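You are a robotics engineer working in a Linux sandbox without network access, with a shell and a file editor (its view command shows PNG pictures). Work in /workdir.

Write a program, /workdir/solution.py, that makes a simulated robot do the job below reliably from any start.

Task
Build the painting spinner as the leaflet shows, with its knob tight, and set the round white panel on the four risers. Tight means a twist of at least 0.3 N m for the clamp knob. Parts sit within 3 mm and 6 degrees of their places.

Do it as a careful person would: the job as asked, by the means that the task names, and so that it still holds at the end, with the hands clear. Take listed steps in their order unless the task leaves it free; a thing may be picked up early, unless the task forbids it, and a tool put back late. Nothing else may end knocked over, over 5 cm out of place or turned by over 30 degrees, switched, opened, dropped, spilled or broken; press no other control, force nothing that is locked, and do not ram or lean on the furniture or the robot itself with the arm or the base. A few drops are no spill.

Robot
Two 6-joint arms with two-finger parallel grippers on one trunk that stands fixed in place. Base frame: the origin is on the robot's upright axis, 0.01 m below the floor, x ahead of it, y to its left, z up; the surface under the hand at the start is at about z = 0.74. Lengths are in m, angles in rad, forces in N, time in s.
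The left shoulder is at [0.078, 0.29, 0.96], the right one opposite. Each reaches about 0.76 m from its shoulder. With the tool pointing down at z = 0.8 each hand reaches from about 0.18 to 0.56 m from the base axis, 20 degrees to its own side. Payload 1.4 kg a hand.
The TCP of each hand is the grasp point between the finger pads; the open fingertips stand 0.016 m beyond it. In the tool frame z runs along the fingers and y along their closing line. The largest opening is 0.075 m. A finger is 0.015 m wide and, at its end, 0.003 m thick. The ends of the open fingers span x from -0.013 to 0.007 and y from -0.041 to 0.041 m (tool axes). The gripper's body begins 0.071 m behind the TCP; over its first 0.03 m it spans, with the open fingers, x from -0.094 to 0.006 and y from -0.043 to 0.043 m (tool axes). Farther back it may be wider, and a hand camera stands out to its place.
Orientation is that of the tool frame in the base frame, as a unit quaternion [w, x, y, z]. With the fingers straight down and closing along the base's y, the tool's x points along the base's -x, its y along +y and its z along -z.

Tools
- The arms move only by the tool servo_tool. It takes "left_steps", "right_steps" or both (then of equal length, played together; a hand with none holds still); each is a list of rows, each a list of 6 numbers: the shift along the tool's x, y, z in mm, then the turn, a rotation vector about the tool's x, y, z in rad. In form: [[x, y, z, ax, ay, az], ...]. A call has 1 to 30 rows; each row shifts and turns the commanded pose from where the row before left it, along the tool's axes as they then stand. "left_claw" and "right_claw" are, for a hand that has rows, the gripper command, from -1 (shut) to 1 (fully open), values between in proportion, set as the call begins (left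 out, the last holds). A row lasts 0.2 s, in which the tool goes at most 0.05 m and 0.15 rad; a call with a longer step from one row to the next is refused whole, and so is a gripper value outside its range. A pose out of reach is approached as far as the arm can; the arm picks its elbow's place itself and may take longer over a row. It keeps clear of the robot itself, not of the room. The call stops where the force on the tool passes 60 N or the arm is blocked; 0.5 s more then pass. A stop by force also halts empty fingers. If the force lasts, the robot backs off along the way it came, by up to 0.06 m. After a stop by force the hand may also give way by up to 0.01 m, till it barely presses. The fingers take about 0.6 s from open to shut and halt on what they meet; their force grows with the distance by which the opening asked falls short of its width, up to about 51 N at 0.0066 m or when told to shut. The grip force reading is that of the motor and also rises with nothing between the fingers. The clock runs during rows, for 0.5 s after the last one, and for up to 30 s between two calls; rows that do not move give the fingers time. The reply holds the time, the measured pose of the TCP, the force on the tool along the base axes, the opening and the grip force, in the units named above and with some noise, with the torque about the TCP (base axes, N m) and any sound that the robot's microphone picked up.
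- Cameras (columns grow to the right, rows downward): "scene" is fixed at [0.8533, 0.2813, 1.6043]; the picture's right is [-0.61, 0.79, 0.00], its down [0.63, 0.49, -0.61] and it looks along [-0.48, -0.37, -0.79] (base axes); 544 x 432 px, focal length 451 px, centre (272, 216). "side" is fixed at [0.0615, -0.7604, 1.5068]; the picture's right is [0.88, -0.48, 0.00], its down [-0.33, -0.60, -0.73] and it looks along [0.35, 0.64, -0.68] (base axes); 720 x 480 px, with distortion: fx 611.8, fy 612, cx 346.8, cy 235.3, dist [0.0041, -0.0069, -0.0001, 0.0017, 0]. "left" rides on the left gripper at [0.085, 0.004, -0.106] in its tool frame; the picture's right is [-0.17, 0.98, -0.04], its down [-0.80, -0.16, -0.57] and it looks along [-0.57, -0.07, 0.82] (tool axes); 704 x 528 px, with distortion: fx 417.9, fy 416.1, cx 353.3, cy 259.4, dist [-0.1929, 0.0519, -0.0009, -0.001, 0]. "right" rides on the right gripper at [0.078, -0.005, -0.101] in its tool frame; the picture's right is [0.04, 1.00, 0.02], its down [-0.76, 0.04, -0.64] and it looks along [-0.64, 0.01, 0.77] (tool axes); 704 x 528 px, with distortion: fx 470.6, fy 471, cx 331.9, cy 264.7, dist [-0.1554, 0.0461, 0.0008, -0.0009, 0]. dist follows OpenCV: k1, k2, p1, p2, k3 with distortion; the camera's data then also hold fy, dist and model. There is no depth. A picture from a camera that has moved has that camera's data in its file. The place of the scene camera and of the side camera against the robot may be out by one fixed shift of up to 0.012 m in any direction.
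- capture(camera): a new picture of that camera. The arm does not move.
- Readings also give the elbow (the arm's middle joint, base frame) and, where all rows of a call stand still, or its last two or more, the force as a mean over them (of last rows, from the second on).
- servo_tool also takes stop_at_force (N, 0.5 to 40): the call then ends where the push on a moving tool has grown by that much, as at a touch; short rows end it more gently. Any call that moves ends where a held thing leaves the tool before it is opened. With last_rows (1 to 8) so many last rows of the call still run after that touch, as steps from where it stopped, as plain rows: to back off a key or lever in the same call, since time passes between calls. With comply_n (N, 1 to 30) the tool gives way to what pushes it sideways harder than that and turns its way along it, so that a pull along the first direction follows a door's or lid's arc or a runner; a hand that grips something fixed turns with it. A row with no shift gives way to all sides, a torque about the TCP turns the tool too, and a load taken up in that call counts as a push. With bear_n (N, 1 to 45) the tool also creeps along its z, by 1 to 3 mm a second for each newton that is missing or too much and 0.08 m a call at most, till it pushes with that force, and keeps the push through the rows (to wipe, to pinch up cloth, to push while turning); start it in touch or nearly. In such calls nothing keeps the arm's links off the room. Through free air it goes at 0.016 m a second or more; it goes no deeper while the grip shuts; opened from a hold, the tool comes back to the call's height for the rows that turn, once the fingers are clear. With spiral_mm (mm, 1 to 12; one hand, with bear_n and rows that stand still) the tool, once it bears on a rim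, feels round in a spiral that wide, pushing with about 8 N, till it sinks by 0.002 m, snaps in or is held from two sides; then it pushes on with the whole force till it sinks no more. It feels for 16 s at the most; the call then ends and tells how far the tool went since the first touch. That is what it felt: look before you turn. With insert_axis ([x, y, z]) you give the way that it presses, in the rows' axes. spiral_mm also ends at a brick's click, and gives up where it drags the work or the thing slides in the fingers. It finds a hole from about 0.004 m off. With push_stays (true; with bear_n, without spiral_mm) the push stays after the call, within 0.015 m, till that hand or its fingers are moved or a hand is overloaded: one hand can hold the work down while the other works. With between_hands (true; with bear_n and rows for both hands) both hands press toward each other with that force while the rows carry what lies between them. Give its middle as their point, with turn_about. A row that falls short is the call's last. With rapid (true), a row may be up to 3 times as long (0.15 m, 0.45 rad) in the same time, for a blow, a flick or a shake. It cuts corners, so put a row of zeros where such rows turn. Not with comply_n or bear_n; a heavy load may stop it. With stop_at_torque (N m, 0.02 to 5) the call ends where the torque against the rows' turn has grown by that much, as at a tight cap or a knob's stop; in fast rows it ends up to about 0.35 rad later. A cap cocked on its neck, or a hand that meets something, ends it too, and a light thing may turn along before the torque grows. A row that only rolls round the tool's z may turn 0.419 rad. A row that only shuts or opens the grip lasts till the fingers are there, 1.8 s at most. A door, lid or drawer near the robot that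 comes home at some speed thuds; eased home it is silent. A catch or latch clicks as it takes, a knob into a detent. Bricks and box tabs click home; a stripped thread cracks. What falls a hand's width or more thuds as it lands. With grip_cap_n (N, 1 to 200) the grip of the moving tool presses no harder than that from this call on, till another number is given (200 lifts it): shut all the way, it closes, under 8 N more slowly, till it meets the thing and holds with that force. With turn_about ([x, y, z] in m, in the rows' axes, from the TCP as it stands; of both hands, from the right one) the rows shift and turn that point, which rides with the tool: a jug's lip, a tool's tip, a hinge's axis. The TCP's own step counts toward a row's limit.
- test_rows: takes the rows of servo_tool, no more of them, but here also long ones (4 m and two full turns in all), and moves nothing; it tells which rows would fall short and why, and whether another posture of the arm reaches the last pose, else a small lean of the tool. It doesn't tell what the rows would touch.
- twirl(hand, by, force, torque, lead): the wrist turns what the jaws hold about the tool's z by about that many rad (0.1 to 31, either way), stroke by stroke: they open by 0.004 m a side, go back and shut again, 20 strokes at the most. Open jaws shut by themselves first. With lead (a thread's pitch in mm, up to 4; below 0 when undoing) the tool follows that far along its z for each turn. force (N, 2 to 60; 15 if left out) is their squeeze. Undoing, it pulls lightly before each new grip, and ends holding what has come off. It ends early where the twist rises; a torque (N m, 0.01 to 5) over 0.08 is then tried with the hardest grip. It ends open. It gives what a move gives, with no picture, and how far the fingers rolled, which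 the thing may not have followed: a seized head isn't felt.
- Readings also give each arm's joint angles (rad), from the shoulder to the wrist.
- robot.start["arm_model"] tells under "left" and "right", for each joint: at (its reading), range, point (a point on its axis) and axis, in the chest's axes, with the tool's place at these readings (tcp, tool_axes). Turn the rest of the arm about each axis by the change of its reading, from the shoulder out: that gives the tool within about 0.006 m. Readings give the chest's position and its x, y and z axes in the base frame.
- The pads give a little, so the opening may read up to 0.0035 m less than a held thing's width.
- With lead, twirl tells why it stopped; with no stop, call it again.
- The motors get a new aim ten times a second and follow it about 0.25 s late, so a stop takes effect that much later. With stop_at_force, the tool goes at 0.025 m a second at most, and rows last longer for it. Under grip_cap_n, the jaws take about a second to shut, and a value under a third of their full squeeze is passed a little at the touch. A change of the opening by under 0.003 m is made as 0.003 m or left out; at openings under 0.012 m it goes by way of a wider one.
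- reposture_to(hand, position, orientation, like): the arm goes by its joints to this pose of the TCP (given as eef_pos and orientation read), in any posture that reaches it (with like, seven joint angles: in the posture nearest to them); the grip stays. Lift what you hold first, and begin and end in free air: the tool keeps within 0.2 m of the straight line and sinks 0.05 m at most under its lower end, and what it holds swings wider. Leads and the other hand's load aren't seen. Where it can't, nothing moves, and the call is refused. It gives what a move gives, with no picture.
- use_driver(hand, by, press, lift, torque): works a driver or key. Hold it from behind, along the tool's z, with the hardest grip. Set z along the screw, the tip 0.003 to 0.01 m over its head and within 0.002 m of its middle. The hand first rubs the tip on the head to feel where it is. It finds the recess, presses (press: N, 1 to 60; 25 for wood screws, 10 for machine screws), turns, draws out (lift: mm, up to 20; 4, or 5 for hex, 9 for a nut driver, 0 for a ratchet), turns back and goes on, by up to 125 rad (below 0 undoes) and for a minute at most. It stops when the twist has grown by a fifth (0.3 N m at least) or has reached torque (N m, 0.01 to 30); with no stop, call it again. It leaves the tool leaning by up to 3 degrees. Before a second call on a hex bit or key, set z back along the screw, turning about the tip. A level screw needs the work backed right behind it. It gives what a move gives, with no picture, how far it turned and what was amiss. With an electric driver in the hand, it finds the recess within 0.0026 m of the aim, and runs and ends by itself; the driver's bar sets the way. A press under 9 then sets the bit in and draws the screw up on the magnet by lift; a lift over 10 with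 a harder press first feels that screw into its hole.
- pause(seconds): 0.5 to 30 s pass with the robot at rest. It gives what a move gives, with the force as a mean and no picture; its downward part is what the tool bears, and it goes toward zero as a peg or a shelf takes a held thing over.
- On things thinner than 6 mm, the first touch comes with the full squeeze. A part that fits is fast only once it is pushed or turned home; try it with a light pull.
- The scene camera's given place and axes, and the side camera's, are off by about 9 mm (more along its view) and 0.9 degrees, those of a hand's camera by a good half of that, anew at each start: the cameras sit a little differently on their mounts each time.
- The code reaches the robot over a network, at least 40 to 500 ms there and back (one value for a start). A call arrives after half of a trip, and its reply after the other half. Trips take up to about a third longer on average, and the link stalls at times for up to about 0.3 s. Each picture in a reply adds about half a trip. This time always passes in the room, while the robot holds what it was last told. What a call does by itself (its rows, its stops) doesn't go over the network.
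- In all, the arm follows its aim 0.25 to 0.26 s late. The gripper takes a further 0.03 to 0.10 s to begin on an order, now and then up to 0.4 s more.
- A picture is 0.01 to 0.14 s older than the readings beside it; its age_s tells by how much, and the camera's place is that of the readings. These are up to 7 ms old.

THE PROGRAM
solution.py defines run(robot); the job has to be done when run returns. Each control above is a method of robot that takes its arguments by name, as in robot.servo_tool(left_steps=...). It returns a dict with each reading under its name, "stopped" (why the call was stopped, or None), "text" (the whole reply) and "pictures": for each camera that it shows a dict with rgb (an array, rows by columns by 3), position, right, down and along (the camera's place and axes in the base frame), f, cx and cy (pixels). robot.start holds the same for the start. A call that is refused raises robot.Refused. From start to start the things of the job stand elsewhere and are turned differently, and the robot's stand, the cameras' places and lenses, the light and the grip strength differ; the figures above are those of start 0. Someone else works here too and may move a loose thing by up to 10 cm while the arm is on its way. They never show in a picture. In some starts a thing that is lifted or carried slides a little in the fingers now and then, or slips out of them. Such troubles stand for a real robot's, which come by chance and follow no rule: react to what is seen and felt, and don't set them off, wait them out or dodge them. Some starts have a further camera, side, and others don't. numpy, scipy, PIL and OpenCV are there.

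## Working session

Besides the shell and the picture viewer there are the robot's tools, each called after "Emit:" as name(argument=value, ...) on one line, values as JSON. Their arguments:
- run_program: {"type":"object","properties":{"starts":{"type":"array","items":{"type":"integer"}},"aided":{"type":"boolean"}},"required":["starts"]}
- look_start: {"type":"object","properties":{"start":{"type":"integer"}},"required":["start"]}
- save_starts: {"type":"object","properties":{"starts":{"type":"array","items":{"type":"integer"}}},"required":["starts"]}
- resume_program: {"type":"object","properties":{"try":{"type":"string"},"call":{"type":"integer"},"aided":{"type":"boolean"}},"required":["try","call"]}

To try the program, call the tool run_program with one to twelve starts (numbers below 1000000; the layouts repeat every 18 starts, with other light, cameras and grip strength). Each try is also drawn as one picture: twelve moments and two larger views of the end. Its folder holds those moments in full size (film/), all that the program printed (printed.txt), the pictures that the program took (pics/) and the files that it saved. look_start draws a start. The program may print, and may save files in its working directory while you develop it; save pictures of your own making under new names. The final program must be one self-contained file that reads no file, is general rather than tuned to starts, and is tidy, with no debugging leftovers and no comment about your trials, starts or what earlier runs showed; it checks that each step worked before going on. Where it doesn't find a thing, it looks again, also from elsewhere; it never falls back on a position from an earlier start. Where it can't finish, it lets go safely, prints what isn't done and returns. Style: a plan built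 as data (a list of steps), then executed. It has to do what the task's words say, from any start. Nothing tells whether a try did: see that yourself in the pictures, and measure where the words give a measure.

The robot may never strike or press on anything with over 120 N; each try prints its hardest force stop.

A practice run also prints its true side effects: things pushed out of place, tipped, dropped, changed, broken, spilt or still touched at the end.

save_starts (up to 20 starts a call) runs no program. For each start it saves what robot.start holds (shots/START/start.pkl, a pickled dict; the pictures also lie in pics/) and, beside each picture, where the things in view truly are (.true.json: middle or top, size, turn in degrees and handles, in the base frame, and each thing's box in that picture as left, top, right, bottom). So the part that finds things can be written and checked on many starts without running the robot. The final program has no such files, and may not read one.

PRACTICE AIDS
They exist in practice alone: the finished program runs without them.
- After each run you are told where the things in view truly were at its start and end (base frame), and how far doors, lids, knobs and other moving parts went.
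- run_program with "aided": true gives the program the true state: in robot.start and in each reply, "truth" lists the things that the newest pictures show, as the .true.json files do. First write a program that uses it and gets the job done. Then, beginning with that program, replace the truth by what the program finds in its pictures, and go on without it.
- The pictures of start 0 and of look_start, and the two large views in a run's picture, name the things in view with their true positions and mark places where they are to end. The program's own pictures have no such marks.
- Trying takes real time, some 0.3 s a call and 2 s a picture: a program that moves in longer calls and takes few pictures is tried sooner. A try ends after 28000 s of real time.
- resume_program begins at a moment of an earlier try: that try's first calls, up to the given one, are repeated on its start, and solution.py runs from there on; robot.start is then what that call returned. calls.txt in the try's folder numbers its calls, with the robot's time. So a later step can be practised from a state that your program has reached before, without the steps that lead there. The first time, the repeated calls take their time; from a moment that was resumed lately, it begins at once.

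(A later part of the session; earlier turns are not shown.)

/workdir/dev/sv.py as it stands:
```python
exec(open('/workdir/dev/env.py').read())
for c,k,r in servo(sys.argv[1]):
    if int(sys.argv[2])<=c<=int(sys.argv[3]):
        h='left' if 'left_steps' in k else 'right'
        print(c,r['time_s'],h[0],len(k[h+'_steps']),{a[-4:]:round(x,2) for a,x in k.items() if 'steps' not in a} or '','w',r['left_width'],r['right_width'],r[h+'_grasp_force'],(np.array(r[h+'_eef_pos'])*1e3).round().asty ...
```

Emit:
run_program(starts=[124,143,111,116,120,136,128], aided=true)

```text
start 124: the program ran to its end; ended at 1211 s after 636 calls; force stops 0; side effects: none; picture: runs/031_start124/film.png
truly, at the start (base frame, m): spacer collar middle [0.566, 0.07, 0.744], turned -163.0 degrees; ball bearing middle [0.389, 0.068, 0.742], turned 109.0 degrees; drip shield middle [0.357, -0.106, 0.741], turned -93.0 degrees; spinner hub middle [0.552, -0.095, 0.765], turned 15.0 degrees; wide washer middle [0.49, 0.037, 0.751], turned 101.0 degrees; spinner arm middle [0.608, 0.186, 0.732], turned -5.0 degrees; spinner arm middle [0.5, -0.038, 0.743], turned -180.0 degrees; panel riser middle [0.385, -0.358, 0.764], turned 45.0 degrees; panel riser middle [0.437, -0.361, 0.764], turned 104.0 degrees; panel riser middle [0.488, -0.365, 0.764], turned -166.0 degrees; panel riser middle [0.54, -0.369, 0.764], turned -154.0 degrees; round painting panel middle [0.488, -0.538, 0.794], turned -92.0 degrees; clamp knob middle [0.431, -0.1, 0.744], turned 67.0 degrees; spinner foot middle [0.508, -0.229, 0.778], turned -94.0 degrees; spinner work board middle [0.498, -0.229, 0.755], turned -94.0 degrees
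truly, at the end (base frame, m): spacer collar middle [0.508, -0.229, 0.766], turned 119.0 degrees; ball bearing middle [0.508, -0.229, 0.779], turned 60.0 degrees; drip shield middle [0.508, -0.229, 0.79], turned 52.0 degrees; spinner hub middle [0.508, -0.23, 0.824], turned -50.0 degrees; wide washer middle [0.508, -0.23, 0.845], turned 65.0 degrees; spinner arm middle [0.508, -0.23, 0.837], turned 131.0 degrees; spinner arm middle [0.508, -0.23, 0.837], turned -139.0 degrees; panel riser middle [0.584, -0.164, 0.857], turned 4.0 degrees; panel riser middle [0.441, -0.155, 0.857], turned -86.0 degrees; panel riser middle [0.432, -0.295, 0.857], turned -24.0 degrees; panel riser middle [0.574, -0.305, 0.857], turned 177.0 degrees; round painting panel middle [0.507, -0.229, 0.874], turned -42.0 degrees; clamp knob middle [0.508, -0.23, 0.854], turned 77.0 degrees; spinner work board middle [0.498, -0.229, 0.755], turned -94.0 degrees; spinner foot middle [0.508, -0.229, 0.778], turned -94.0 degrees
The spinner is built.

start 143: the program ran to its end; ended at 1248 s after 710 calls; force stops 0; side effects: none; picture: runs/031_start143/film.png
truly, at the start (base frame, m): spacer collar middle [0.576, 0.122, 0.756], turned 119.0 degrees; ball bearing middle [0.36, 0.182, 0.754], turned 142.0 degrees; drip shield middle [0.461, 0.226, 0.753], turned -146.0 degrees; spinner hub middle [0.573, 0.047, 0.779], turned -93.0 degrees; wide washer middle [0.418, 0.082, 0.763], turned -90.0 degrees; spinner arm middle [0.441, -0.075, 0.755], turned 162.0 degrees; spinner arm middle [0.44, 0.004, 0.755], turned 174.0 degrees; panel riser middle [0.292, -0.331, 0.777], turned -30.0 degrees; panel riser middle [0.347, -0.337, 0.777], turned 80.0 degrees; panel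 riser middle [0.401, -0.343, 0.777], turned 46.0 degrees; panel riser middle [0.456, -0.349, 0.777], turned -156.0 degrees; round painting panel middle [0.39, -0.501, 0.809], turned 152.0 degrees; clamp knob middle [0.486, 0.088, 0.756], turned -176.0 degrees; spinner foot middle [0.427, -0.2, 0.792], turned -96.0 degrees; spinner work board middle [0.417, -0.199, 0.767], turned -96.0 degrees; spinner leaflet middle [0.718, -0.232, 0.867], turned -91.0 degrees
truly, at the end (base frame, m): spacer collar middle [0.427, -0.2, 0.78], turned 75.0 degrees; ball bearing middle [0.427, -0.201, 0.794], turned 46.0 degrees; drip shield middle [0.427, -0.201, 0.805], turned -151.0 degrees; spinner hub middle [0.427, -0.2, 0.841], turned -157.0 degrees; wide washer middle [0.427, -0.201, 0.863], turned 1.0 degrees; spinner arm middle [0.428, -0.201, 0.854], turned 114.0 degrees; spinner arm middle [0.427, -0.201, 0.854], turned -157.0 degrees; panel riser middle [0.525, -0.159, 0.876], turned -158.0 degrees; panel riser middle [0.47, -0.298, 0.876], turned -63.0 degrees; panel riser middle [0.331, -0.243, 0.876], turned -53.0 degrees; panel riser middle [0.385, -0.104, 0.876], turned 178.0 degrees; round painting panel middle [0.428, -0.199, 0.893], turned -166.0 degrees; clamp knob middle [0.427, -0.2, 0.873], turned 173.0 degrees; spinner work board middle [0.417, -0.199, 0.767], turned -96.0 degrees; spinner foot middle [0.428, -0.2, 0.792], turned -96.0 degrees
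Could not yet screw the clamp knob tight: the clamp knob is not where it was
Could not yet set riser 1 in its arm's middle hole: the left arm stopped short: out of reach
The spinner is built.

start 111: the program ran to its end; ended at 1395 s after 666 calls; force stops 0; side effects: none; picture: runs/031_start111/film.png
truly, at the start (base frame, m): spacer collar middle [0.203, 0.268, 0.739], turned -157.0 degrees; ball bearing middle [0.232, 0.018, 0.752], turned -166.0 degrees; drip shield middle [0.556, 0.297, 0.746], turned 141.0 degrees; spinner hub middle [0.501, 0.224, 0.776], turned -131.0 degrees; wide washer middle [0.352, 0.23, 0.761], turned -89.0 degrees; spinner arm middle [0.382, 0.117, 0.753], turned -178.0 degrees; spinner arm middle [0.381, 0.158, 0.753], turned -180.0 degrees; panel riser middle [0.278, -0.177, 0.775], turned -54.0 degrees; panel riser middle [0.331, -0.177, 0.775], turned -81.0 degrees; panel riser middle [0.383, -0.177, 0.775], turned -95.0 degrees; panel riser middle [0.436, -0.176, 0.775], turned 41.0 degrees; round painting panel middle [0.402, -0.345, 0.805], turned 72.0 degrees; clamp knob middle [0.412, 0.232, 0.755], turned 47.0 degrees; spinner foot middle [0.392, -0.038, 0.789], turned -90.0 degrees; spinner work board middle [0.382, -0.038, 0.765], turned -90.0 degrees; spinner leaflet middle [0.683, -0.027, 0.869], turned -86.0 degrees
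truly, at the end (base frame, m): spacer collar middle [0.397, -0.039, 0.777], turned -96.0 degrees; ball bearing middle [0.397, -0.039, 0.791], turned -11.0 degrees; drip shield middle [0.397, -0.039, 0.801], turned 101.0 degrees; spinner hub middle [0.397, -0.039, 0.835], turned -108.0 degrees; wide washer middle [0.396, -0.039, 0.857], turned 137.0 degrees; spinner arm middle [0.397, -0.039, 0.849], turned 162.0 degrees; spinner arm middle [0.397, -0.039, 0.849], turned 73.0 degrees; panel riser middle [0.368, -0.136, 0.869], turned -54.0 degrees; panel riser middle [0.494, -0.07, 0.869], turned -97.0 degrees; panel riser middle [0.427, 0.058, 0.869], turned 86.0 degrees; panel riser middle [0.301, -0.007, 0.869], turned -135.0 degrees; round painting panel middle [0.396, -0.038, 0.886], turned 111.0 degrees; clamp knob middle [0.397, -0.039, 0.866], turned -146.0 degrees; spinner work board middle [0.382, -0.038, 0.765], turned -90.0 degrees; spinner foot middle [0.397, -0.039, 0.789], turned -90.0 degrees
Could not yet put the ball bearing on the collar: the ball bearing is not where it was
The spinner is built.

start 116: the program ran to its end; ended at 1426 s after 721 calls; force stops 0; side effects: none; picture: runs/031_start116/film.png
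truly, at the start (base frame, m): spacer collar middle [0.329, -0.049, 0.748], turned 135.0 degrees; ball bearing middle [0.641, 0.129, 0.754], turned 103.0 degrees; drip shield middle [0.483, 0.183, 0.753], turned -170.0 degrees; spinner hub middle [0.549, 0.346, 0.757], turned 3.0 degrees; wide washer middle [0.465, 0.133, 0.763], turned 95.0 degrees; spinner arm middle [0.502, -0.021, 0.755], turned -171.0 degrees; spinner arm middle [0.485, 0.071, 0.755], turned 169.0 degrees; panel riser middle [0.401, -0.262, 0.775], turned 142.0 degrees; panel riser middle [0.451, -0.26, 0.775], turned -20.0 degrees; panel riser middle [0.502, -0.259, 0.775], turned 89.0 degrees; panel riser middle [0.553, -0.258, 0.775], turned 26.0 degrees; round painting panel middle [0.515, -0.423, 0.805], turned -100.0 degrees; clamp knob middle [0.476, 0.293, 0.741], turned -155.0 degrees; spinner foot middle [0.508, -0.125, 0.789], turned -89.0 degrees; spinner work board middle [0.499, -0.125, 0.766], turned -89.0 degrees
truly, at the end (base frame, m): spacer collar middle [0.496, -0.144, 0.778], turned -73.0 degrees; ball bearing middle [0.497, -0.144, 0.791], turned 72.0 degrees; drip shield middle [0.497, -0.144, 0.801], turned 97.0 degrees; spinner hub middle [0.497, -0.144, 0.834], turned -117.0 degrees; wide washer middle [0.497, -0.145, 0.855], turned 70.0 degrees; spinner arm middle [0.496, -0.145, 0.847], turned -116.0 degrees; spinner arm middle [0.497, -0.145, 0.847], turned 153.0 degrees; panel riser middle [0.67, -0.143, 0.745], turned 4.0 degrees; panel riser middle [0.54, -0.056, 0.867], turned -93.0 degrees; panel riser middle [0.453, -0.233, 0.867], turned 30.0 degrees; panel riser middle [0.409, -0.1, 0.867], turned 51.0 degrees; round painting panel middle [0.514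, -0.157, 0.876], turned -107.0 degrees; clamp knob middle [0.497, -0.144, 0.864], turned -171.0 degrees; spinner foot middle [0.497, -0.144, 0.789], turned -86.0 degrees; spinner work board middle [0.499, -0.125, 0.766], turned -89.0 degrees
Could not yet set riser 4 in its arm's middle hole: the right arm has no clear way
Could not yet lay the panel on the risers: the panel doesn't sit in its place
Could not yet lay the panel on the risers: the spinner is not as expected
Could not yet lay the panel on the risers: the spinner is not as expected
Could not yet lay the panel on the risers: the spinner is not as expected
Could not yet lay the panel on the risers: the spinner is not as expected
Could not yet lay the panel on the risers: the spinner's foot is not where it was
Not done: lay the panel on the risers

start 120: the program ran to its end; ended at 980 s after 534 calls; force stops 0; side effects: none; picture: runs/031_start120/film.png
truly, at the start (base frame, m): spacer collar middle [0.717, 0.229, 0.763], turned -59.0 degrees; ball bearing middle [0.638, 0.329, 0.746], turned -24.0 degrees; drip shield middle [0.415, 0.189, 0.756], turned 144.0 degrees; spinner hub middle [0.469, 0.259, 0.784], turned 178.0 degrees; wide washer middle [0.557, 0.176, 0.77], turned -98.0 degrees; spinner arm middle [0.586, 0.024, 0.762], turned -14.0 degrees; spinner arm middle [0.561, 0.116, 0.762], turned 174.0 degrees; panel riser middle [0.446, -0.215, 0.783], turned -33.0 degrees; panel riser middle [0.498, -0.219, 0.783], turned 110.0 degrees; panel riser middle [0.549, -0.224, 0.783], turned 168.0 degrees; panel riser middle [0.601, -0.228, 0.783], turned 67.0 degrees; round painting panel middle [0.556, -0.345, 0.812], turned -82.0 degrees; clamp knob middle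 [0.502, 0.2, 0.763], turned -45.0 degrees
truly, at the end (base frame, m): spacer collar middle [0.57, -0.089, 0.785], turned -97.0 degrees; ball bearing middle [0.57, -0.089, 0.798], turned 137.0 degrees; drip shield middle [0.571, -0.089, 0.808], turned 150.0 degrees; spinner hub middle [0.504, -0.029, 0.783], turned 166.0 degrees; wide washer middle [0.557, 0.176, 0.77], turned -98.0 degrees; spinner arm middle [0.586, 0.024, 0.762], turned -14.0 degrees; spinner arm middle [0.561, 0.116, 0.762], turned 174.0 degrees; panel riser middle [0.446, -0.215, 0.783], turned -33.0 degrees; panel riser middle [0.498, -0.219, 0.783], turned 110.0 degrees; panel riser middle [0.549, -0.224, 0.783], turned 168.0 degrees; panel riser middle [0.601, -0.228, 0.783], turned 67.0 degrees; round painting panel middle [0.556, -0.345, 0.812], turned -82.0 degrees; clamp knob middle [0.502, 0.2, 0.763], turned -45.0 degrees; spinner work board middle [0.561, -0.088, 0.773], turned -95.0 degrees; spinner foot middle [0.57, -0.089, 0.796], turned -95.0 degrees
Could not yet put the hub on the spindle: the right arm stopped short: stopped in row 12 (right hand): the held thing left the tool; the commanded pose is now the measured one
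Could not yet put the hub on the spindle: the hub is not to be seen
Could not yet put the hub on the spindle: the hub is not to be seen
Could not yet put the hub on the spindle: the hub is not to be seen
Could not yet put the hub on the spindle: the hub is not to be seen
Could not yet put the hub on the spindle: the hub is not to be seen
Not done: put the hub on the spindle; lay an arm in the hub, notch up; lay the other arm across it, notch down; put the washer on the stud; screw the clamp knob tight; set riser 1 in its arm's middle hole; set riser 2 in its arm's middle hole; set riser 3 in its arm's middle hole; set riser 4 in its arm's middle hole; lay the panel on the risers

start 136: the program ran to its end; ended at 1189 s after 698 calls; force stops 0; side effects: none; picture: runs/031_start136/film.png
truly, at the start (base frame, m): spacer collar middle [0.511, 0.194, 0.755], turned -106.0 degrees; ball bearing middle [0.29, 0.184, 0.753], turned 63.0 degrees; drip shield middle [0.377, 0.372, 0.747], turned -144.0 degrees; spinner hub middle [0.348, 0.256, 0.777], turned 48.0 degrees; wide washer middle [0.424, 0.216, 0.762], turned -110.0 degrees; spinner arm middle [0.445, 0.088, 0.754], turned 178.0 degrees; spinner arm middle [0.464, 0.149, 0.754], turned 174.0 degrees; panel riser middle [0.356, -0.2, 0.776], turned -140.0 degrees; panel riser middle [0.409, -0.199, 0.776], turned 90.0 degrees; panel riser middle [0.463, -0.198, 0.776], turned -153.0 degrees; panel riser middle [0.517, -0.196, 0.776], turned -92.0 degrees; round painting panel middle [0.494, -0.345, 0.806], turned 31.0 degrees; clamp knob middle [0.584, 0.33, 0.755], turned -176.0 degrees; spinner foot middle [0.469, -0.056, 0.79], turned -89.0 degrees; spinner work board middle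 [0.46, -0.056, 0.766], turned -89.0 degrees
truly, at the end (base frame, m): spacer collar middle [0.475, -0.048, 0.778], turned -87.0 degrees; ball bearing middle [0.475, -0.048, 0.792], turned -18.0 degrees; drip shield middle [0.475, -0.048, 0.802], turned 80.0 degrees; spinner hub middle [0.475, -0.048, 0.838], turned -27.0 degrees; wide washer middle [0.474, -0.048, 0.859], turned 172.0 degrees; spinner arm middle [0.475, -0.048, 0.851], turned 154.0 degrees; spinner arm middle [0.475, -0.048, 0.851], turned -116.0 degrees; panel riser middle [0.568, -0.093, 0.872], turned -95.0 degrees; panel riser middle [0.52, 0.045, 0.872], turned 90.0 degrees; panel riser middle [0.382, -0.004, 0.872], turned 10.0 degrees; panel riser middle [0.43, -0.141, 0.872], turned -107.0 degrees; round painting panel middle [0.477, -0.048, 0.889], turned 91.0 degrees; clamp knob middle [0.475, -0.048, 0.869], turned 62.0 degrees; spinner work board middle [0.46, -0.056, 0.766], turned -89.0 degrees; spinner foot middle [0.475, -0.048, 0.79], turned -88.0 degrees
The spinner is built.

start 128: the program ran to its end; ended at 1298 s after 753 calls; force stops 0; side effects: none; picture: runs/031_start128/film.png
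truly, at the start (base frame, m): spacer collar middle [0.655, 0.125, 0.762], turned 162.0 degrees; ball bearing middle [0.346, 0.183, 0.76], turned -62.0 degrees; drip shield middle [0.62, 0.257, 0.759], turned 168.0 degrees; spinner hub middle [0.495, 0.262, 0.784], turned -108.0 degrees; wide washer middle [0.477, 0.134, 0.769], turned 72.0 degrees; spinner arm middle [0.523, -0.001, 0.761], turned -165.0 degrees; spinner arm middle [0.521, 0.077, 0.761], turned -176.0 degrees; panel riser middle [0.413, -0.283, 0.783], turned 58.0 degrees; panel riser middle [0.467, -0.281, 0.783], turned -175.0 degrees; panel riser middle [0.52, -0.28, 0.783], turned 61.0 degrees; panel riser middle [0.574, -0.278, 0.783], turned -140.0 degrees; round painting panel middle [0.52, -0.451, 0.813], turned -126.0 degrees; clamp knob middle [0.334, -0.125, 0.746], turned 71.0 degrees; spinner foot middle [0.526, -0.138, 0.797], turned -88.0 degrees; spinner work board middle [0.516, -0.138, 0.773], turned -88.0 degrees
truly, at the end (base frame, m): spacer collar middle [0.526, -0.138, 0.785], turned -165.0 degrees; ball bearing middle [0.526, -0.138, 0.799], turned -140.0 degrees; drip shield middle [0.526, -0.138, 0.809], turned 5.0 degrees; spinner hub middle [0.526, -0.138, 0.844], turned -160.0 degrees; wide washer middle [0.526, -0.138, 0.866], turned 2.0 degrees; spinner arm middle [0.526, -0.138, 0.858], turned -160.0 degrees; spinner arm middle [0.526, -0.138, 0.858], turned 111.0 degrees; panel riser middle [0.563, -0.234, 0.879], turned -22.0 degrees; panel riser middle [0.623, -0.102, 0.879], turned 171.0 degrees; panel riser middle [0.429, -0.174, 0.879], turned -124.0 degrees; panel riser middle [0.488, -0.042, 0.879], turned 110.0 degrees; round painting panel middle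 [0.526, -0.138, 0.896], turned -90.0 degrees; clamp knob middle [0.526, -0.138, 0.876], turned 60.0 degrees; spinner work board middle [0.516, -0.138, 0.773], turned -88.0 degrees; spinner foot middle [0.526, -0.138, 0.797], turned -88.0 degrees
The spinner is built.
```

```bash
cd /workdir && grep -h CHECKPOINT runs/031_*/trace.txt | grep -o "rss [0-9]*" | sort -k2 -n | tail -1; grep -n "CHECKPOINT\|TROUBLE" runs/031_start116/trace.txt | cut -c1-200 | tail -22; grep -o "^[0-9]* \|fo([0-9 -]*" runs/031_start116/trace.txt | grep -B1 "fo(" | grep -v "^--" | paste - - | uniq -f1
```

```text
rss 344
233:246 t437 CHECKPOINT lay an arm in the hub, notch up wall 596 cpu 72 rss 334
266:280 t492 CHECKPOINT lay the other arm across it, notch down wall 680 cpu 79 rss 334
292:310 t543 CHECKPOINT put the washer on the stud wall 755 cpu 86 rss 334
379:474 t905 CHECKPOINT screw the clamp knob tight wall 1606 cpu 100 rss 334
407:505 t961 CHECKPOINT set riser 1 in its arm's middle hole wall 1682 cpu 109 rss 334
434:538 t1018 CHECKPOINT set riser 2 in its arm's middle hole wall 1760 cpu 119 rss 334
461:570 t1078 CHECKPOINT set riser 3 in its arm's middle hole wall 1827 cpu 129 rss 334
469:583 t1107 TROUBLE set riser 4 in its arm's middle hole the right arm has no clear way ['fit_part', 'insert', 'hover', 'travel', 'route']
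470:583 t1107 CHECKPOINT trouble wall 1857 cpu 132 rss 334
501:611 t1164 CHECKPOINT set riser 4 in its arm's middle hole wall 1950 cpu 146 rss 334
543:662 t1272 TROUBLE lay the panel on the risers the panel doesn't sit in its place ['lay_panel', 'check_seated', 'inspect']
544:662 t1272 CHECKPOINT trouble wall 2096 cpu 164 rss 334
557:672 t1302 TROUBLE lay the panel on the risers the spinner is not as expected ['lay_panel', 'with_best_turn', 'spin', 'reach_for', 'approach', 'refresh', 'sight_spinner', 'sight_rotor']
558:672 t1302 CHECKPOINT trouble wall 2127 cpu 173 rss 334
571:684 t1332 TROUBLE lay the panel on the risers the spinner is not as expected ['lay_panel', 'with_best_turn', 'spin', 'reach_for', 'approach', 'refresh', 'sight_spinner', 'sight_rotor']
572:684 t1332 CHECKPOINT trouble wall 2158 cpu 183 rss 334
585:696 t1364 TROUBLE lay the panel on the risers the spinner is not as expected ['lay_panel', 'with_best_turn', 'spin', 'reach_for', 'approach', 'refresh', 'sight_spinner', 'sight_rotor']
586:696 t1364 CHECKPOINT trouble wall 2191 cpu 192 rss 334
599:708 t1394 TROUBLE lay the panel on the risers the spinner is not as expected ['lay_panel', 'with_best_turn', 'spin', 'reach_for', 'approach', 'refresh', 'sight_spinner', 'sight_rotor']
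600:708 t1394 CHECKPOINT trouble wall 2222 cpu 201 rss 334
612:720 t1422 TROUBLE lay the panel on the risers the spinner's foot is not where it was ['lay_panel', 'with_best_turn', 'spin', 'reach_for', 'approach', 'refresh', 'sight_spinner', 'sight_foot']
613:720 t1422 CHECKPOINT trouble wall 2249 cpu 208 rss 334
65 	fo(508 -125 789 
492 	fo(506 -123 789 
596 	fo(497 -144 789 
```

```bash
cd /workdir && W=190 dev/tr 031_start116 560 665 "tie\| foot \| turn \|gripped" | head -90
```

```text
562 hover [.03 -.22 12.56] 10.22 ri(593 -165 878 y113 t0) fo(506 -123 789 y-89 t0)
563 sink 9.56 0 [.54 .17 11.65] [1.4 .3 -.4]
564 sink 6.06 .00 [.45 .24 8.33] [1.1 -1. .4]
565 sink 2.56 .00 [.87 .42 4.73] [.6 .2 1.3]
566 sink -.94 .00 [1.19 -.1 1.03] [.2 .1 .3]
570 rotor .53 723 [-1.13 .66 1.36 -.01 -.22 .19] hu(506 -123 834 y-115 t0)
570 fit#67 seated riser sc .55 n182 [597.6 -171.3 869.8] tilt .0 [.14 .07 -.02 -.01 .02 0.] ['ri(595 -165 867 y113 t0)']
570 CHECKPOINT set riser 3 in its arm's middle hole wall 1827 cpu 129 rss 334
570 take riser right 3.58 lean 31.99 32.00
575 fit#68 confirm riser sc .71 n98 [452.4 -265.9 778.7] tilt .0 [-.34 .08 -.01] [.71]
581 ODD [('heard', 'thud')]
583 fit#69 held riser sc .62 n57 [452.1 -264.6 801.2] tilt .4 [-.83 .12 -.66 .15 -.27 -.09]
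583 TROUBLE set riser 4 in its arm's middle hole the right arm has no clear way ['fit_part', 'insert', 'hover', 'travel', 'route']
583 CHECKPOINT trouble wall 1857 cpu 132 rss 334
591 rotor .48 2400 [-.46 .23 .84 .05 -.11 -1.7] hu(497 -144 834 y-117 t0)
591 take riser right .43 lean 31.90 31.91
596 rotor .45 1077 [-.67 1.01 .65 -.06 -.13 -.04] hu(497 -144 834 y-117 t0)
596 fit#70 held riser sc .54 n94 [544.7 -68.1 902.8] tilt .2 [-.35 0 .61 .11 .43 -.07]
596 lined [1.54 -4.5 32.98] ri(541 -60 899 y-93 t1) fo(497 -144 789 y-86 t0) hu(497 -144 834 y-117 t0)
602 hover [-1.06 1.04 13.3] 10.22 ri(539 -55 879 y-93 t0) fo(497 -144 789 y-86 t0)
603 sink 10.07 0 [.72 -.06 13.] [0. -.4 .2]
604 sink 6.57 .00 [.14 -.3 8.7] [1.5 .9 1.1]
605 sink 3.07 .00 [.55 -.52 6.4] [-1.1 -1.4 .7]
606 sink -.43 .00 [-.32 -1.15 2.12] [-.1 -.3 .1]
607 sink -2.93 .00 [-.01 -1.27 -.58] [-.5 -.5 .9]
611 rotor .48 1171 [-.48 1.39 .99 0. -.12 .16] hu(497 -144 834 y-117 t0)
611 fit#71 seated riser sc .57 n177 [542.9 -63.6 869.8] tilt .2 [.02 .03 -.02 .16 -.07 0.] ['ri(539 -56 867 y-93 t0)']
611 CHECKPOINT set riser 4 in its arm's middle hole wall 1950 cpu 146 rss 334
620 fit#72 confirm panel sc .66 n579 [514.6 -429.4 808.2] tilt .2 [-.17 -.29 .04] [.66]
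620 take panel 1.13 4.50 ro(515 -423 805 y-100 t0)
623 fit#73 confirm panel sc .69 n61 [523.5 -427. 808.1] tilt .3 [8.94 2.37 -.07] [.69]
629 panel held 10.50 ro(515 -424 837 y-100 t3) [515.15 -430.28 840.68] 4.08
635 rotor .50 1255 [-.15 .09 .16 -.06 -.11 .32] hu(497 -144 834 y-117 t0)
635 fit#74 panel panel sc .60 n329 [499.8 -150.7 922.1] tilt 15.7 [.03 -.19 -.49 .3 -.15 -0.] ['ro(497 -145 919 y-94 t16)' 'hu(497 -144 834 y-117 t0)']
639 hover ro(501 -142 916 y-94 t15) hu(497 -144 834 y-117 t0)
640 sink 12.79 0 [.45 -.32 12.05] [-.6 -.3 -.5]
641 sink 9.29 0 [1.17 .27 9.54] [0. 0. -.4]
642 sink 5.79 0 [.68 .16 5.84] [.7 .1 -.5]
643 sink 2.29 0 [1.19 -.05 4.44] [.8 -.3 -1.4]
644 sink -1.21 .00 [1.5 -.15 1.54] [0. .4 -.2]
645 sink -3.75 .00 [1.61 .04 .24] [-.1 .2 1.6]
646 sink -6.25 .00 [2.03 .73 -1.76] [-.1 -.5 .9]
646 down ro(503 -141 900 y-94 t14) hu(497 -143 835 y-117 t2)
648 low ro(514 -157 876 y-107 t11) hu(497 -144 834 y-117 t0)
652 rotor .52 719 [.34 -.19 -.64 .04 -.01 -.5] hu(497 -144 834 y-117 t0)
652 fit#75 seated panel sc .14 n312 [499.2 -150.2 886.1] tilt .2 [.12 .09 .02 .2 -.02 -0.] ['pa(514 -157 876 y-107 t11)']
662 rotor .57 1041 [-1. -.57 .76 .06 -.09 -.13] hu(497 -144 834 y-117 t0)
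662 fit#76 seated panel sc .00 n483 [499.8 -149.8 886.] tilt .3 [.05 .18 -.15 -.26 -.07 -0.] ['pa(514 -157 876 y-107 t11)']
662 TROUBLE lay the panel on the risers the panel doesn't sit in its place ['lay_panel', 'check_seated', 'inspect']
662 CHECKPOINT trouble wall 2096 cpu 164 rss 334
```

```bash
cd /workdir/dev && python sv.py 031_start116 570 584 && cat v.py && python v.py 031_start116 570 575 583
```

```text
571 1087.3 l 16  w 0.0751 0.0437 0.0 [308 341 987] [1.0, 0.3, 0.1]
572 1088.9 r 3 {'claw': 0.33} w 0.0751 0.0497 0.1 [ 594 -164  911] [-0.9, -0.1, -0.2]
573 1094.1 r 16  w 0.0751 0.0497 0.1 [ 476 -292  972] [0.2, -0.1, -0.3]
574 1096.1 r 6  w 0.0751 0.0497 0.1 [ 451 -287  826] [0.4, 0.5, 0.7]
576 1098.2 r 3 {'claw': 0.18} w 0.0751 0.0437 0.1 [ 451 -287  826] [-1.0, -0.3, 0.4]
577 1099.7 r 3  w 0.0751 0.0437 0.1 [ 453 -278  806] [-1.8, -0.8, 0.8]
578 1101.1 r 3  w 0.0751 0.0437 0.0 [ 454 -266  788] [0.0, 0.5, 0.3]
579 1102.3 r 2  w 0.0751 0.0437 0.1 [ 453 -265  784] [-1.0, 0.0, 1.5]
580 1103.5 r 2  w 0.0751 0.0437 0.1 [ 453 -265  784] [-0.8, -0.5, 0.8]
581 1105.2 r 3 {'claw': -1.0} w 0.0751 0.023 58.3 [ 453 -265  784] [0.2, -0.4, 1.7]
582 1106.9 r 5  w 0.0751 0.023 57.8 [ 453 -264  806] [0.5, -0.7, -0.8]
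584 1110.4 r 8  w 0.0751 0.023 58.1 [ 454 -264  877] [0.5, 1.0, -6.6]
"""v.py RUN call... : full views with the believed parts drawn -> /tmp/a.png"""
import sys; sys.path.insert(0,'/workdir/dev')
exec(open('/workdir/dev/env.py').read())
K={k.name:k for k in list(globals().values()) if isinstance(k,Kind)}
ims=[]
for c in sys.argv[2:]:
    plain=c.endswith('p'); c=int(c.rstrip('p'))
    v=load_view('%s/views/%04d.pkl'%(sys.argv[1],c)); s=v.d['scale']; items=[(board_shape().finished(s),v.d['board'])]
    for n,at,held in v.d['parts']:
        if held: at=v.at@inverse(v.d['lens'])@inverse(v.d['grip'])
        if at is not None: items.append((Part(K[n],s).shape,at,(255,0,0) if held else (0,255,0)))
    im=show(v,[] if plain else items)[::-1,::-1].copy(); cv2.putText(im,str(c),(5,20),0,.7,(255,255,0),2); ims.append(im)
while len(ims)%2 and len(ims)>1: ims.append(0*ims[0])
cv2.imwrite('/tmp/a.png',np.vstack([np.hstack(ims[i:i+2]) for i in range(0,len(ims),2)])[...,::-1])
```

View /tmp/a.png

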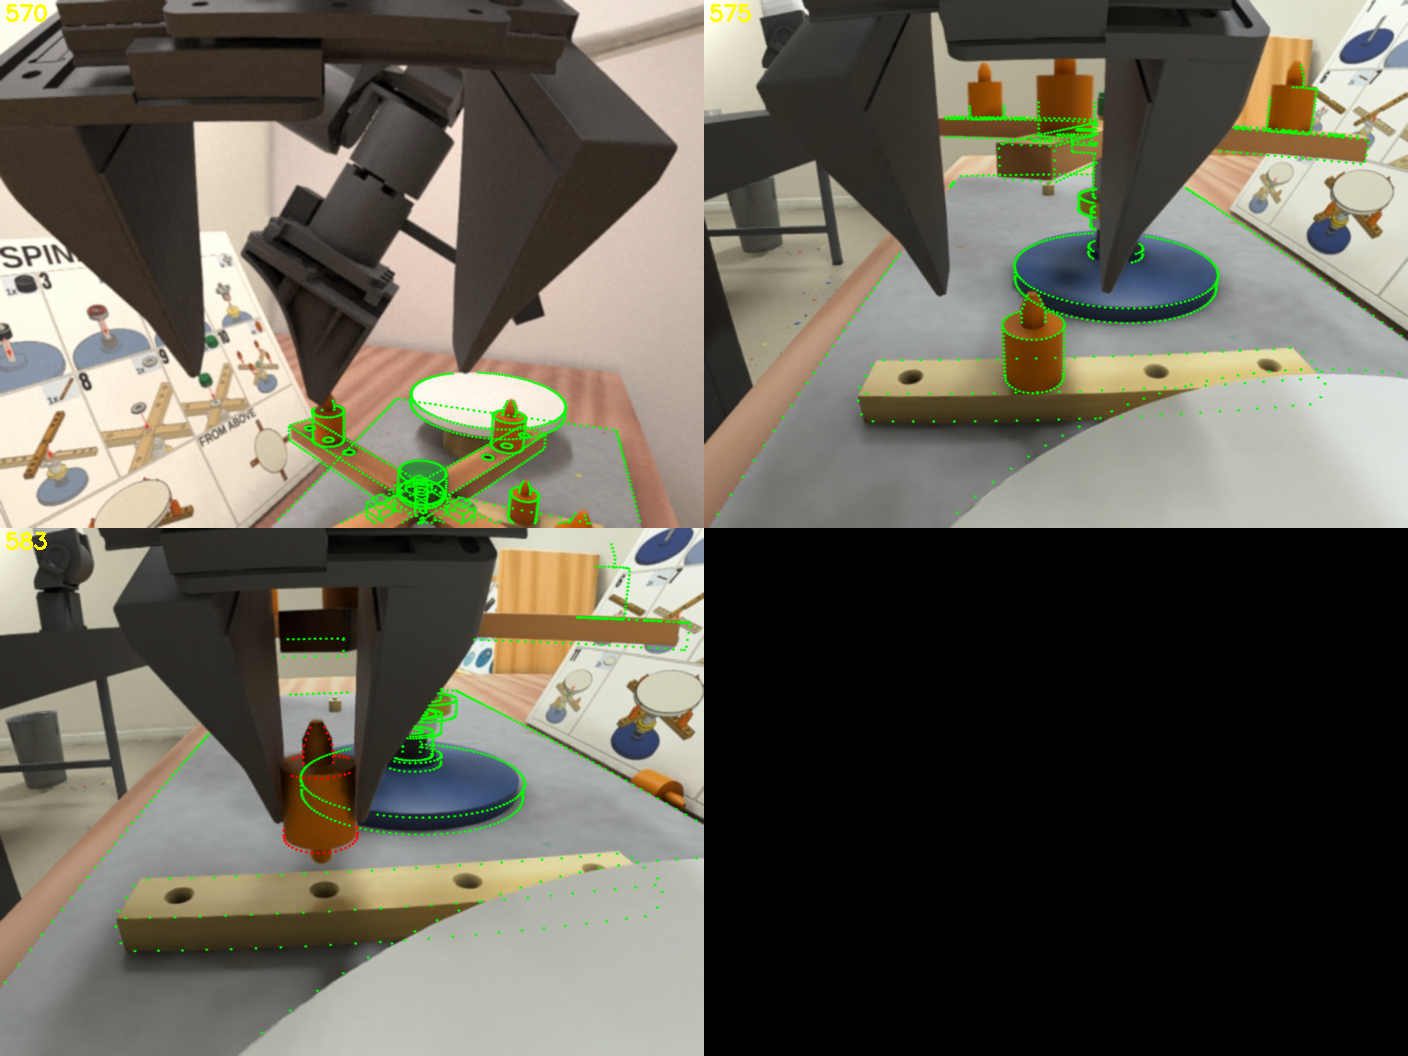

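```bash
cd /workdir && W=190 dev/tr 031_start120 170 300 "tie\| foot \| turn \|gripped\|sink" | head -50; ls runs/031_start120/views | tr '\n' ' ' | cut -c300-700
```

```text
172 fit#31 held drip shield sc .67 n139 [453.3 -30.1 788.1] tilt .6 [.29 .01 -.52 -.2 .17 .06]
178 fit#32 confirm drip shield sc .72 n178 [448.5 -29.3 761.7] tilt .0 [-.7 .62 -.03] [.72]
178 take drip shield right 1.58 lean 32.00 32.00
182 fit#33 confirm drip shield sc .71 n183 [448.5 -28.2 761.7] tilt .0 [-.01 1.04 -.01] [.71]
189 fit#34 held drip shield sc .74 n133 [448.6 -27.1 781.8] tilt .5 [-1.57 .3 .68 -.04 .55 .02]
195 fit#35 held drip shield sc .63 n212 [572.6 -102.1 868.] tilt .3 [.67 -.05 -.87 -.02 .49 .01]
195 lined [-1.39 -.2 58.29] sh(569 -89 866 y150 t0) fo(570 -89 796 y-95 t0) hu(469 259 784 y178 t0)
201 hover [.43 .41 39.5] 34.82 sh(571 -89 847 y150 t1) fo(570 -89 796 y-95 t0)
212 fit#36 seated drip shield sc .72 n320 [574. -101.5 809.6] tilt .5 [.13 .02 -.14 -.07 .48 0.] ['sh(571 -89 808 y150 t0)']
212 CHECKPOINT put the drip shield on the bearing wall 482 cpu 81 rss 334
212 fetch hub plan_detour 3.99
212 take hub left 3.99 lean 15.99 16.00
217 fit#37 confirm hub sc .48 n335 [477.7 250. 785.9] tilt .0 [.44 -.01 -.05] [.48]
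223 fit#38 held hub sc .58 n280 [478.8 251.1 805.3] tilt .4 [-1.08 -.29 1.55 .04 -.56 .17]
226 fit#39 held hub sc .53 n280 [456. -30.8 811.3] tilt 1.1 [-.49 -.1 .69 -.01 -.07 .19]
232 fit#40 confirm hub sc .36 n333 [452.2 -30.8 786.2] tilt .0 [-1.12 1.6 -.05] [.36]
232 take hub right 2.39 lean 31.98 32.00
238 fit#41 confirm hub sc .54 n343 [452.3 -30.6 786.1] tilt .1 [.03 .29 -.05] [.54]
249 fit#42 held hub sc .52 n279 [454.6 -30.9 808.8] tilt .7 [-1.77 .35 1.67 .34 -.78 .25]
250 ODD [('stopped', 'stopped in row 12 (right hand): the held thing left the tool; the commanded pose is now the measured one'), ('stopped in row 12 (right hand)', 'the held thing left the 
250 TROUBLE put the hub on the spindle the right arm stopped short: stopped in row 12 (right hand): the held thing left the tool; the commanded pose is now the measured one ['fit_part', 'ins
250 CHECKPOINT trouble wall 538 cpu 84 rss 334
266 fit#43 fallen hub sc .03 n1062 [565.3 -106.7 843.2] tilt 2.0
18.pkl 0125.pkl 0129.pkl 0135.pkl 0140.pkl 0141.pkl 0156.pkl 0157.pkl 0162.pkl 0169.pkl 0172.pkl 0178.pkl 0182.pkl 0189.pkl 0194.pkl 0195.pkl 0211.pkl 0212.pkl 0217.pkl 0223.pkl 0226.pkl 0232.pkl 0238.pkl 0249.pkl 0256.pkl 0258.pkl 0260.pkl 0262.pkl 0264.pkl 0266.pkl 0268.pkl 0270.pkl 0272.pkl 0274.pkl 0276.pkl 0278.pkl 0280.pkl 0282.pkl 0284.pkl 0286.pkl 0288.pkl 0291.pkl 0293.pkl 0295.pkl 0297.pk
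```

```bash
cd /workdir/dev && python v.py 031_start120 262p 266p
```

```text
(no output)
```

View /tmp/a.png

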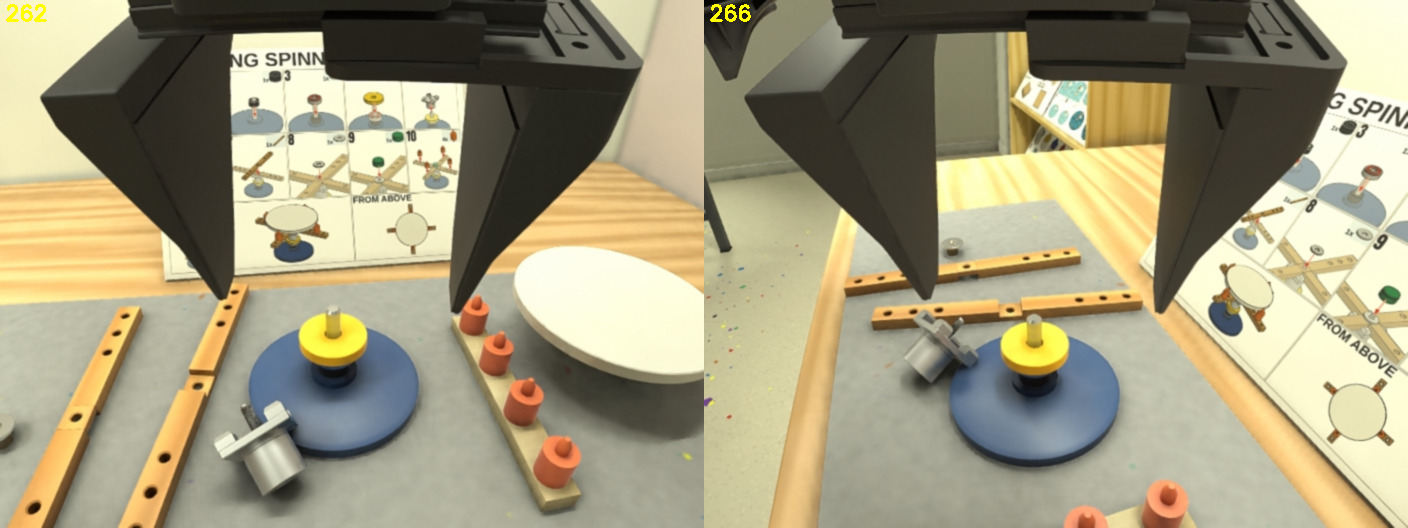

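```bash
cd /workdir && grep "spot hub" runs/031_start120/trace.txt | sed -n 3,14p; cat dev/tr; cat dev/fake.py; ls runs/031_start116 runs/031_start116/pics | head -20; grep -h "hu(" runs/031_start120/trace.txt | tail -1
```

```text
48 t72   spot hub [564. 583. 793.] 0.32 (0.12, 510, 0)
48 t72   spot hub [620. 318. 778.] 0.31 (0.13, 923, 2)
48 t72   spot hub [736. -94. 778.] 0.25 (0.18, 1372, 1)
272 t445   spot hub [499. -50. 778.] 0.36 (0.17, 603, 0)
272 t445   spot hub [505. 139. 793.] 0.34 (0.09, 536, 0)
272 t445   spot hub [ 689. -234.  793.] 0.34 (0.15, 303, 0)
272 t445   spot hub [656.  73. 778.] 0.34 (0.2, 628, 1)
272 t445   spot hub [490. 171. 778.] 0.33 (0.07, 408, 0)
309 t507   spot hub [509. -42. 778.] 0.41 (0.14, 982, 0)
309 t507   spot hub [564. 583. 793.] 0.32 (0.2, 242, 0)
309 t507   spot hub [401. 337. 793.] 0.23 (0.23, 214, 0)
309 t507   spot hub [736. -94. 778.] 0.23 (0.23, 1424, 2)
#!/bin/bash
# tr RUN FROM TO [exclude]
awk -v a=${2:-0} -v b=${3:-99999} '$1>=a && $1<=b' /workdir/runs/$1/trace.txt | grep -v " view \|  spot${4:+\|$4}" | sed 's/  */ /g; s/\[ /[/g; s/ \]/]/g; s/-0\. /0 /g; s/\b0\.\([0-9]\)/.\1/g; s/ t[0-9]* / /' | cut -c1-${W:-170}
"""planning-only run with perfect perception"""
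exec(open('/workdir/dev/env.py').read())
import traceback as _tb
exec(compile(open('/workdir/src/90_run.py').read(),'90_run','exec'))
LOG=[]; V=os.environ.get('V')
def trace(*a):
    if V: print(*a)
    if a[0]=='take': LOG.append('%s:%s%.1f/%.0f/%.0f'%(a[1].split()[-1][:4],a[2][0],a[3],a[5],a[6]))
    if a[0]=='spin': LOG.append('spin%.0f'%a[1])
    if a[0]=='brace': LOG.append('br%d'%a[1])
    if a[0]=='take panel': LOG.append('pan%.1f'%a[1])
    if a[0]=='TROUBLE': LOG.append('\n  !! %s %s\n'%(a[2],a[3][-3:]))
def trace_fit(*a): pass
def true_of(*a): return ''
def checkpoint(*a): pass
class R:
    class Refused(Exception): pass
def send(s,aims,**o):
    if s.slack(s.joints(aims)).min()<-.0: raise Trouble('OUT OF REACH %s %s %s'%(s.side,(s.joints(aims)/DEG).round().tolist(),[(f.name,f.lineno) for f in _tb.extract_stack()][-7:-3]))
    s.aim=s.read=aims[-1]; s.force=np.zeros(3); s.moment=np.array([0,0,s.b.knob_turned/20*(s.b.knob_twist<.55 and not o)])
    for k,v in o.items(): s.opening=max((v+1)*37.5,5)
Arm.send=send; Arm.holds=lambda s,w=None:True
Builder.look=lambda s,a,at_load=False:None
Builder.sight_spinner=lambda *a:None; Builder.sight_load=lambda *a:True; Builder.sits=lambda *a:True
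def confirm(s,p,v,g,r=0): p.at,p.lost=g,False; return True
def search(s,p): p.at,p.lost=p.settled(p.at,s.board[2,3]),False
Builder.confirm=confirm; Builder.search=search
_sa=Hands.set_aside
def sa(s,plan): _sa(s,plan); LOG.append('ASIDE(%.0f>%.0f)'%(tilt(plan.goal)/DEG,tilt(plan.part.at)/DEG))
Hands.set_aside=sa
_dr=Hands.drag
def dr(s,plan): LOG.append('DRAG%s'%(place(plan.goal)-place(plan.part.at))[:2].round()); _dr(s,plan); plan.part.at=plan.goal
Hands.drag=dr
def scan(v,sh,poses,*a): return poses
def fit(v,sh,at,*a): return Fit(at,.7,500,3,None)
def best_fit(v,sh,g,*a): return fit(v,sh,g[0])
NAMES=dict(foot=FOOT,riser=RISER,washer=WASHER,panel=PANEL,knob=KNOB,shield=SHIELD,bearing=BEARING,arm=ARM,hub=HUB,collar=COLLAR)
def state(s):
    if os.path.exists(f'/workdir/runs/S/{s}.pkl'): b=load_state(f'S/{s}.pkl')
    else:
        b=load_state('S/%d.pkl'%SURVEYS[s%10]); T=truth(s); r=np.array([t['centre'] for t in T['riser']])*1e3; sc=norm(r[-1]-r[0])/165
        Rz=pose(turn=Z*heading(r[-1]-r[0])); b.put_board(pose(r.mean(0)-sc*(Rz[:3,:3]@RACK_HOLES.mean(0)+25.5*Z))@Rz,sc); b.parts=[]
        for n,k in NAMES.items():
            for t in T.get(n,[0]):
                p=Part(k,sc); p.lost=False; b.parts.append(p)
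                if k is FOOT: p.at=raised(b.board,p.height/2); continue
                c=np.array(t['centre'])*1e3; ti=t['tilt']; p.at=pose(c,Z*t['yaw']*DEG)@rolls(X,ti)
                if 3<ti<70:
                    l=carry(inverse(b.board),c[None])[0]/sc; d=np.array([-X,-Y,X,Y])[np.abs(np.r_[l[:2]-BOARD_LOW[:2],l[:2]-BOARD_HIGH[:2]]).argmin()]
                    p.at=pose(c,np.cross(Z,Rz[:3,:3]@d)*ti*DEG)
                elif k is HUB and ti>70: p.at=pose(c,Z*(t['yaw']+180)*DEG)@rolls(X,ti)
                elif ti==90 and s%18==14: p.at[:3,:3]=load_state('S/14.pkl').all_of(k)[0].at[:3,:3]
    b.robot=R
    for a in b.arms: a.b=b; a.aim=a.read=a.forward(b.parked(a)); a.opening=75
    return b
def go(b,steps):
    for st in steps:
        if not carry_out(b,*st): LOG.append('FAILED '+st[0]); return False
    return True
ATTEMPTS=2
_tr=Bench.travel
def parts_room(b,a,q):
    tools=nudged(a.truly(a.forward(q)),a.trim); sh=[('hand',a.hand(),tools)]+([('load',a.load.shape,tools@inverse(a.grip))] if a.load else []); o={}
    for n,s,w in [('board',b.board_shape,b.board),('room',b.room_shape,b.board),('trunk',b.TRUNK,np.eye(4))]+[(p.kind.name,p.shape,p.at) for p in b.parts if p is not a.load]:
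        for m,h,P in sh: o[m,n]=np.minimum(o.get((m,n),99),h.apart(P,s,w))
        if n!='trunk': o['wrist',n]=np.minimum(o.get(('wrist',n),99),s.distance(carry(inverse(w),a.bones(q)[:,-3:])).min(1)-42)
    o['other','']=b.room_between(a,q,[x[1:] for x in sh])
    return {k:v.round().astype(int).tolist() for k,v in o.items() if v.min()<12}
def tr(b,a,goal):
    try: return _tr(b,a,goal)
    except Trouble:
        if os.environ.get('W'): print('from',place(a.at).round(),(a.joints(a.aim)/DEG).round(),'to',place(goal).round(),(a.joints(a.reading(goal))/DEG).round(),[len(b.retreats(a,x)) for x in (a.aim,a.reading(goal))],parts_room(b,a,np.linspace(a.joints(a.aim),a.joints(a.reading(goal)),12)))
        raise
Bench.travel=tr
if __name__=='__main__':
  for s in map(int,sys.argv[1:]):
    t0=time.time(); LOG.clear(); b=state(s); go(b,PLAN[1:]); print(s,' '.join(LOG),'%.0fs'%(time.time()-t0),flush=True)
runs/031_start116:
calls.txt
film
film.png
fits
pics
printed.txt
servo.pkl
solution.py
states
trace.txt
views

runs/031_start116/pics:
000_left.json
000_left.png
000_right.json
000_right.png
000_scene.json
000_scene.png
195 t331 lined [-1.39 -0.2  58.29] sh(569 -89 866 y150 t0) fo(570 -89 796 y-95 t0) hu(469 259 784 y178 t0)
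```

```bash
cd /workdir && grep -h "meshed\|hopped" runs/031_*/trace.txt | cut -c1-170; W=200 dev/tr 031_start143 500 560 "tie\| foot \| turn \|gripped\|sink\|rotor" | head -20
```

```text
282 t556 hopped 4 [-0.2  -0.16  0.82] [ 2.8 -2.4 -1.3] ar(393 -39 850 y82 t179) fo(393 -39 789 y-90 t0)
285 t557 meshed? [-0.01 -0.1   1.15 -0.63  0.44  0.14] ar(394 -39 849 y82 t179)
276 t488 meshed? [-0.8   0.17  1.26 -0.38 -0.31  0.21] ar(508 -125 848 y160 t180)
262 t461 meshed? [ 0.57  1.77  1.01 -0.52 -0.17  0.02] ar(509 -229 837 y-132 t180)
316 t490 meshed? [  0.98   1.15  16.85  -6.33 -10.88  -0.27] ar(528 -137 874 y150 t167)
321 t497 hopped 4 [0.56 0.88 5.03] [0.3 1.6 4.9] ar(527 -138 866 y151 t177) fo(526 -138 797 y-88 t0)
325 t499 meshed? [ 0.67  0.26  9.46 -4.02 -6.81  0.02] ar(527 -138 866 y151 t172)
330 t507 hopped 4 [-0.    1.2   1.99] [ 1.7  1.5 -0.4] ar(526 -138 859 y150 t179) fo(526 -138 797 y-88 t0)
334 t509 meshed? [-0.58  0.27  1.41 -0.86 -1.21 -0.25] ar(525 -138 858 y150 t179)
245 t382 meshed? [ 3.31  6.17  8.64  3.99 -1.75  0.27] ar(473 -49 859 y-109 t176)
250 t390 hopped 4 [4.45 5.21 5.44] [ 1.3 -0.6  2.3] ar(473 -50 858 y-109 t176) fo(472 -50 790 y-88 t0)
258 t399 hopped 4 [3.64 4.61 3.99] [2.9 0.8 1. ] ar(472 -51 859 y-109 t175) fo(473 -50 790 y-88 t0)
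263 t402 meshed? [ 3.4   6.45  9.03  5.6  -3.02  0.73] ar(473 -49 859 y-108 t174)
268 t410 hopped -4 [3.93 4.87 4.54] [-1.  -0.1 -1.5] ar(472 -49 855 y-109 t178) fo(474 -48 790 y-88 t0)
272 t412 meshed? [ 3.33  6.69  1.29  1.57 -1.22  0.31] ar(473 -49 852 y-109 t178)
247 t381 hopped 4 [-0.63  0.2   6.01] [-1.4 -0.7  2.8] ar(427 -200 861 y-119 t180) fo(427 -200 792 y-96 t0)
253 t388 hopped 4 [-0.42  0.69  5.81] [-1.8  0.4  4.2] ar(427 -199 861 y-119 t180) fo(427 -200 792 y-96 t0)
259 t395 hopped -4 [0.78 0.6  6.01] [1.3 0.4 5.6] ar(429 -201 861 y-119 t180) fo(427 -200 792 y-96 t0)
265 t402 hopped -4 [0.88 0.88 5.98] [0.9 0.1 5.3] ar(429 -201 861 y-119 t179) fo(427 -200 792 y-96 t0)
271 t408 hopped -4 [0.77 0.69 5.78] [ 1.6 -0.7  5.4] ar(429 -201 861 y-119 t179) fo(427 -200 792 y-96 t0)
278 t417 hopped 4 [-0.53  0.78  6.09] [-1.9 -1.   1.2] ar(427 -199 862 y-119 t179) fo(427 -200 792 y-96 t0)
285 t425 hopped 4 [0.   1.36 6.32] [-2.  -0.4  0.1] ar(427 -199 862 y-119 t179) fo(427 -200 792 y-96 t0)
511 fit#52 seated clamp knob sc .73 n300 [424.5 -206.3 876.5] tilt .3 [.03 .04 .33 -.1 .32 -0.] ['kn(428 -201 873 y-156 t0)']
511 CHECKPOINT screw the clamp knob tight wall 1628 cpu 108 rss 334
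511 take riser right .00 lean .01 .00
514 fit#53 confirm riser sc .70 n102 [451.5 -356. 780.9] tilt .0 [.51 -.67 -0.] [.7]
521 fit#54 held riser sc .60 n49 [452.7 -356.1 803.7] tilt .2 [-.42 .03 -1.55 .07 .1 0.]
525 ODD [('left hand out of reach, approached as far as the arm can', "row 19 (row 19: the arm would meet the robot's body; short by .004 m and .0 rad)")]
526 ODD [('left hand out of reach, approached as far as the arm can', "row 3 (row 3: the arm would meet the robot's body; short by .006 m and .017 rad)")]
526 TROUBLE set riser 1 in its arm's middle hole the left arm stopped short: out of reach ['fit_part', 'insert', 'hover', 'watch', 'face', 'travel', 'swing', 'sweep', 'send']
526 CHECKPOINT trouble wall 1662 cpu 113 rss 334
535 take riser right .01 lean .08 .10
540 fit#55 held riser sc .63 n63 [338.1 -145.2 911.2] tilt .4 [.04 .06 -.14 .1 -.05 0.]
540 lined [-.3 -1.15 32.03] ri(341 -141 908 y-152 t0) fo(428 -200 792 y-96 t0) hu(428 -201 841 y-126 t0)
544 hover [-.1 -.12 15.1] 11.01 ri(340 -139 891 y-152 t0) fo(428 -200 792 y-96 t0)
553 fit#56 seated riser sc .56 n187 [338.7 -143.3 879.1] tilt .1 [.1 .09 .01 -.04 -.14 -0.] ['ri(342 -139 876 y-152 t0)']
553 CHECKPOINT set riser 1 in its arm's middle hole wall 1743 cpu 121 rss 334
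553 take riser right .28 lean 8.00 8.00
559 fit#57 confirm riser sc .71 n102 [396.5 -347.6 780.9] tilt .0 [.23 1.06 .01] [.71]
```

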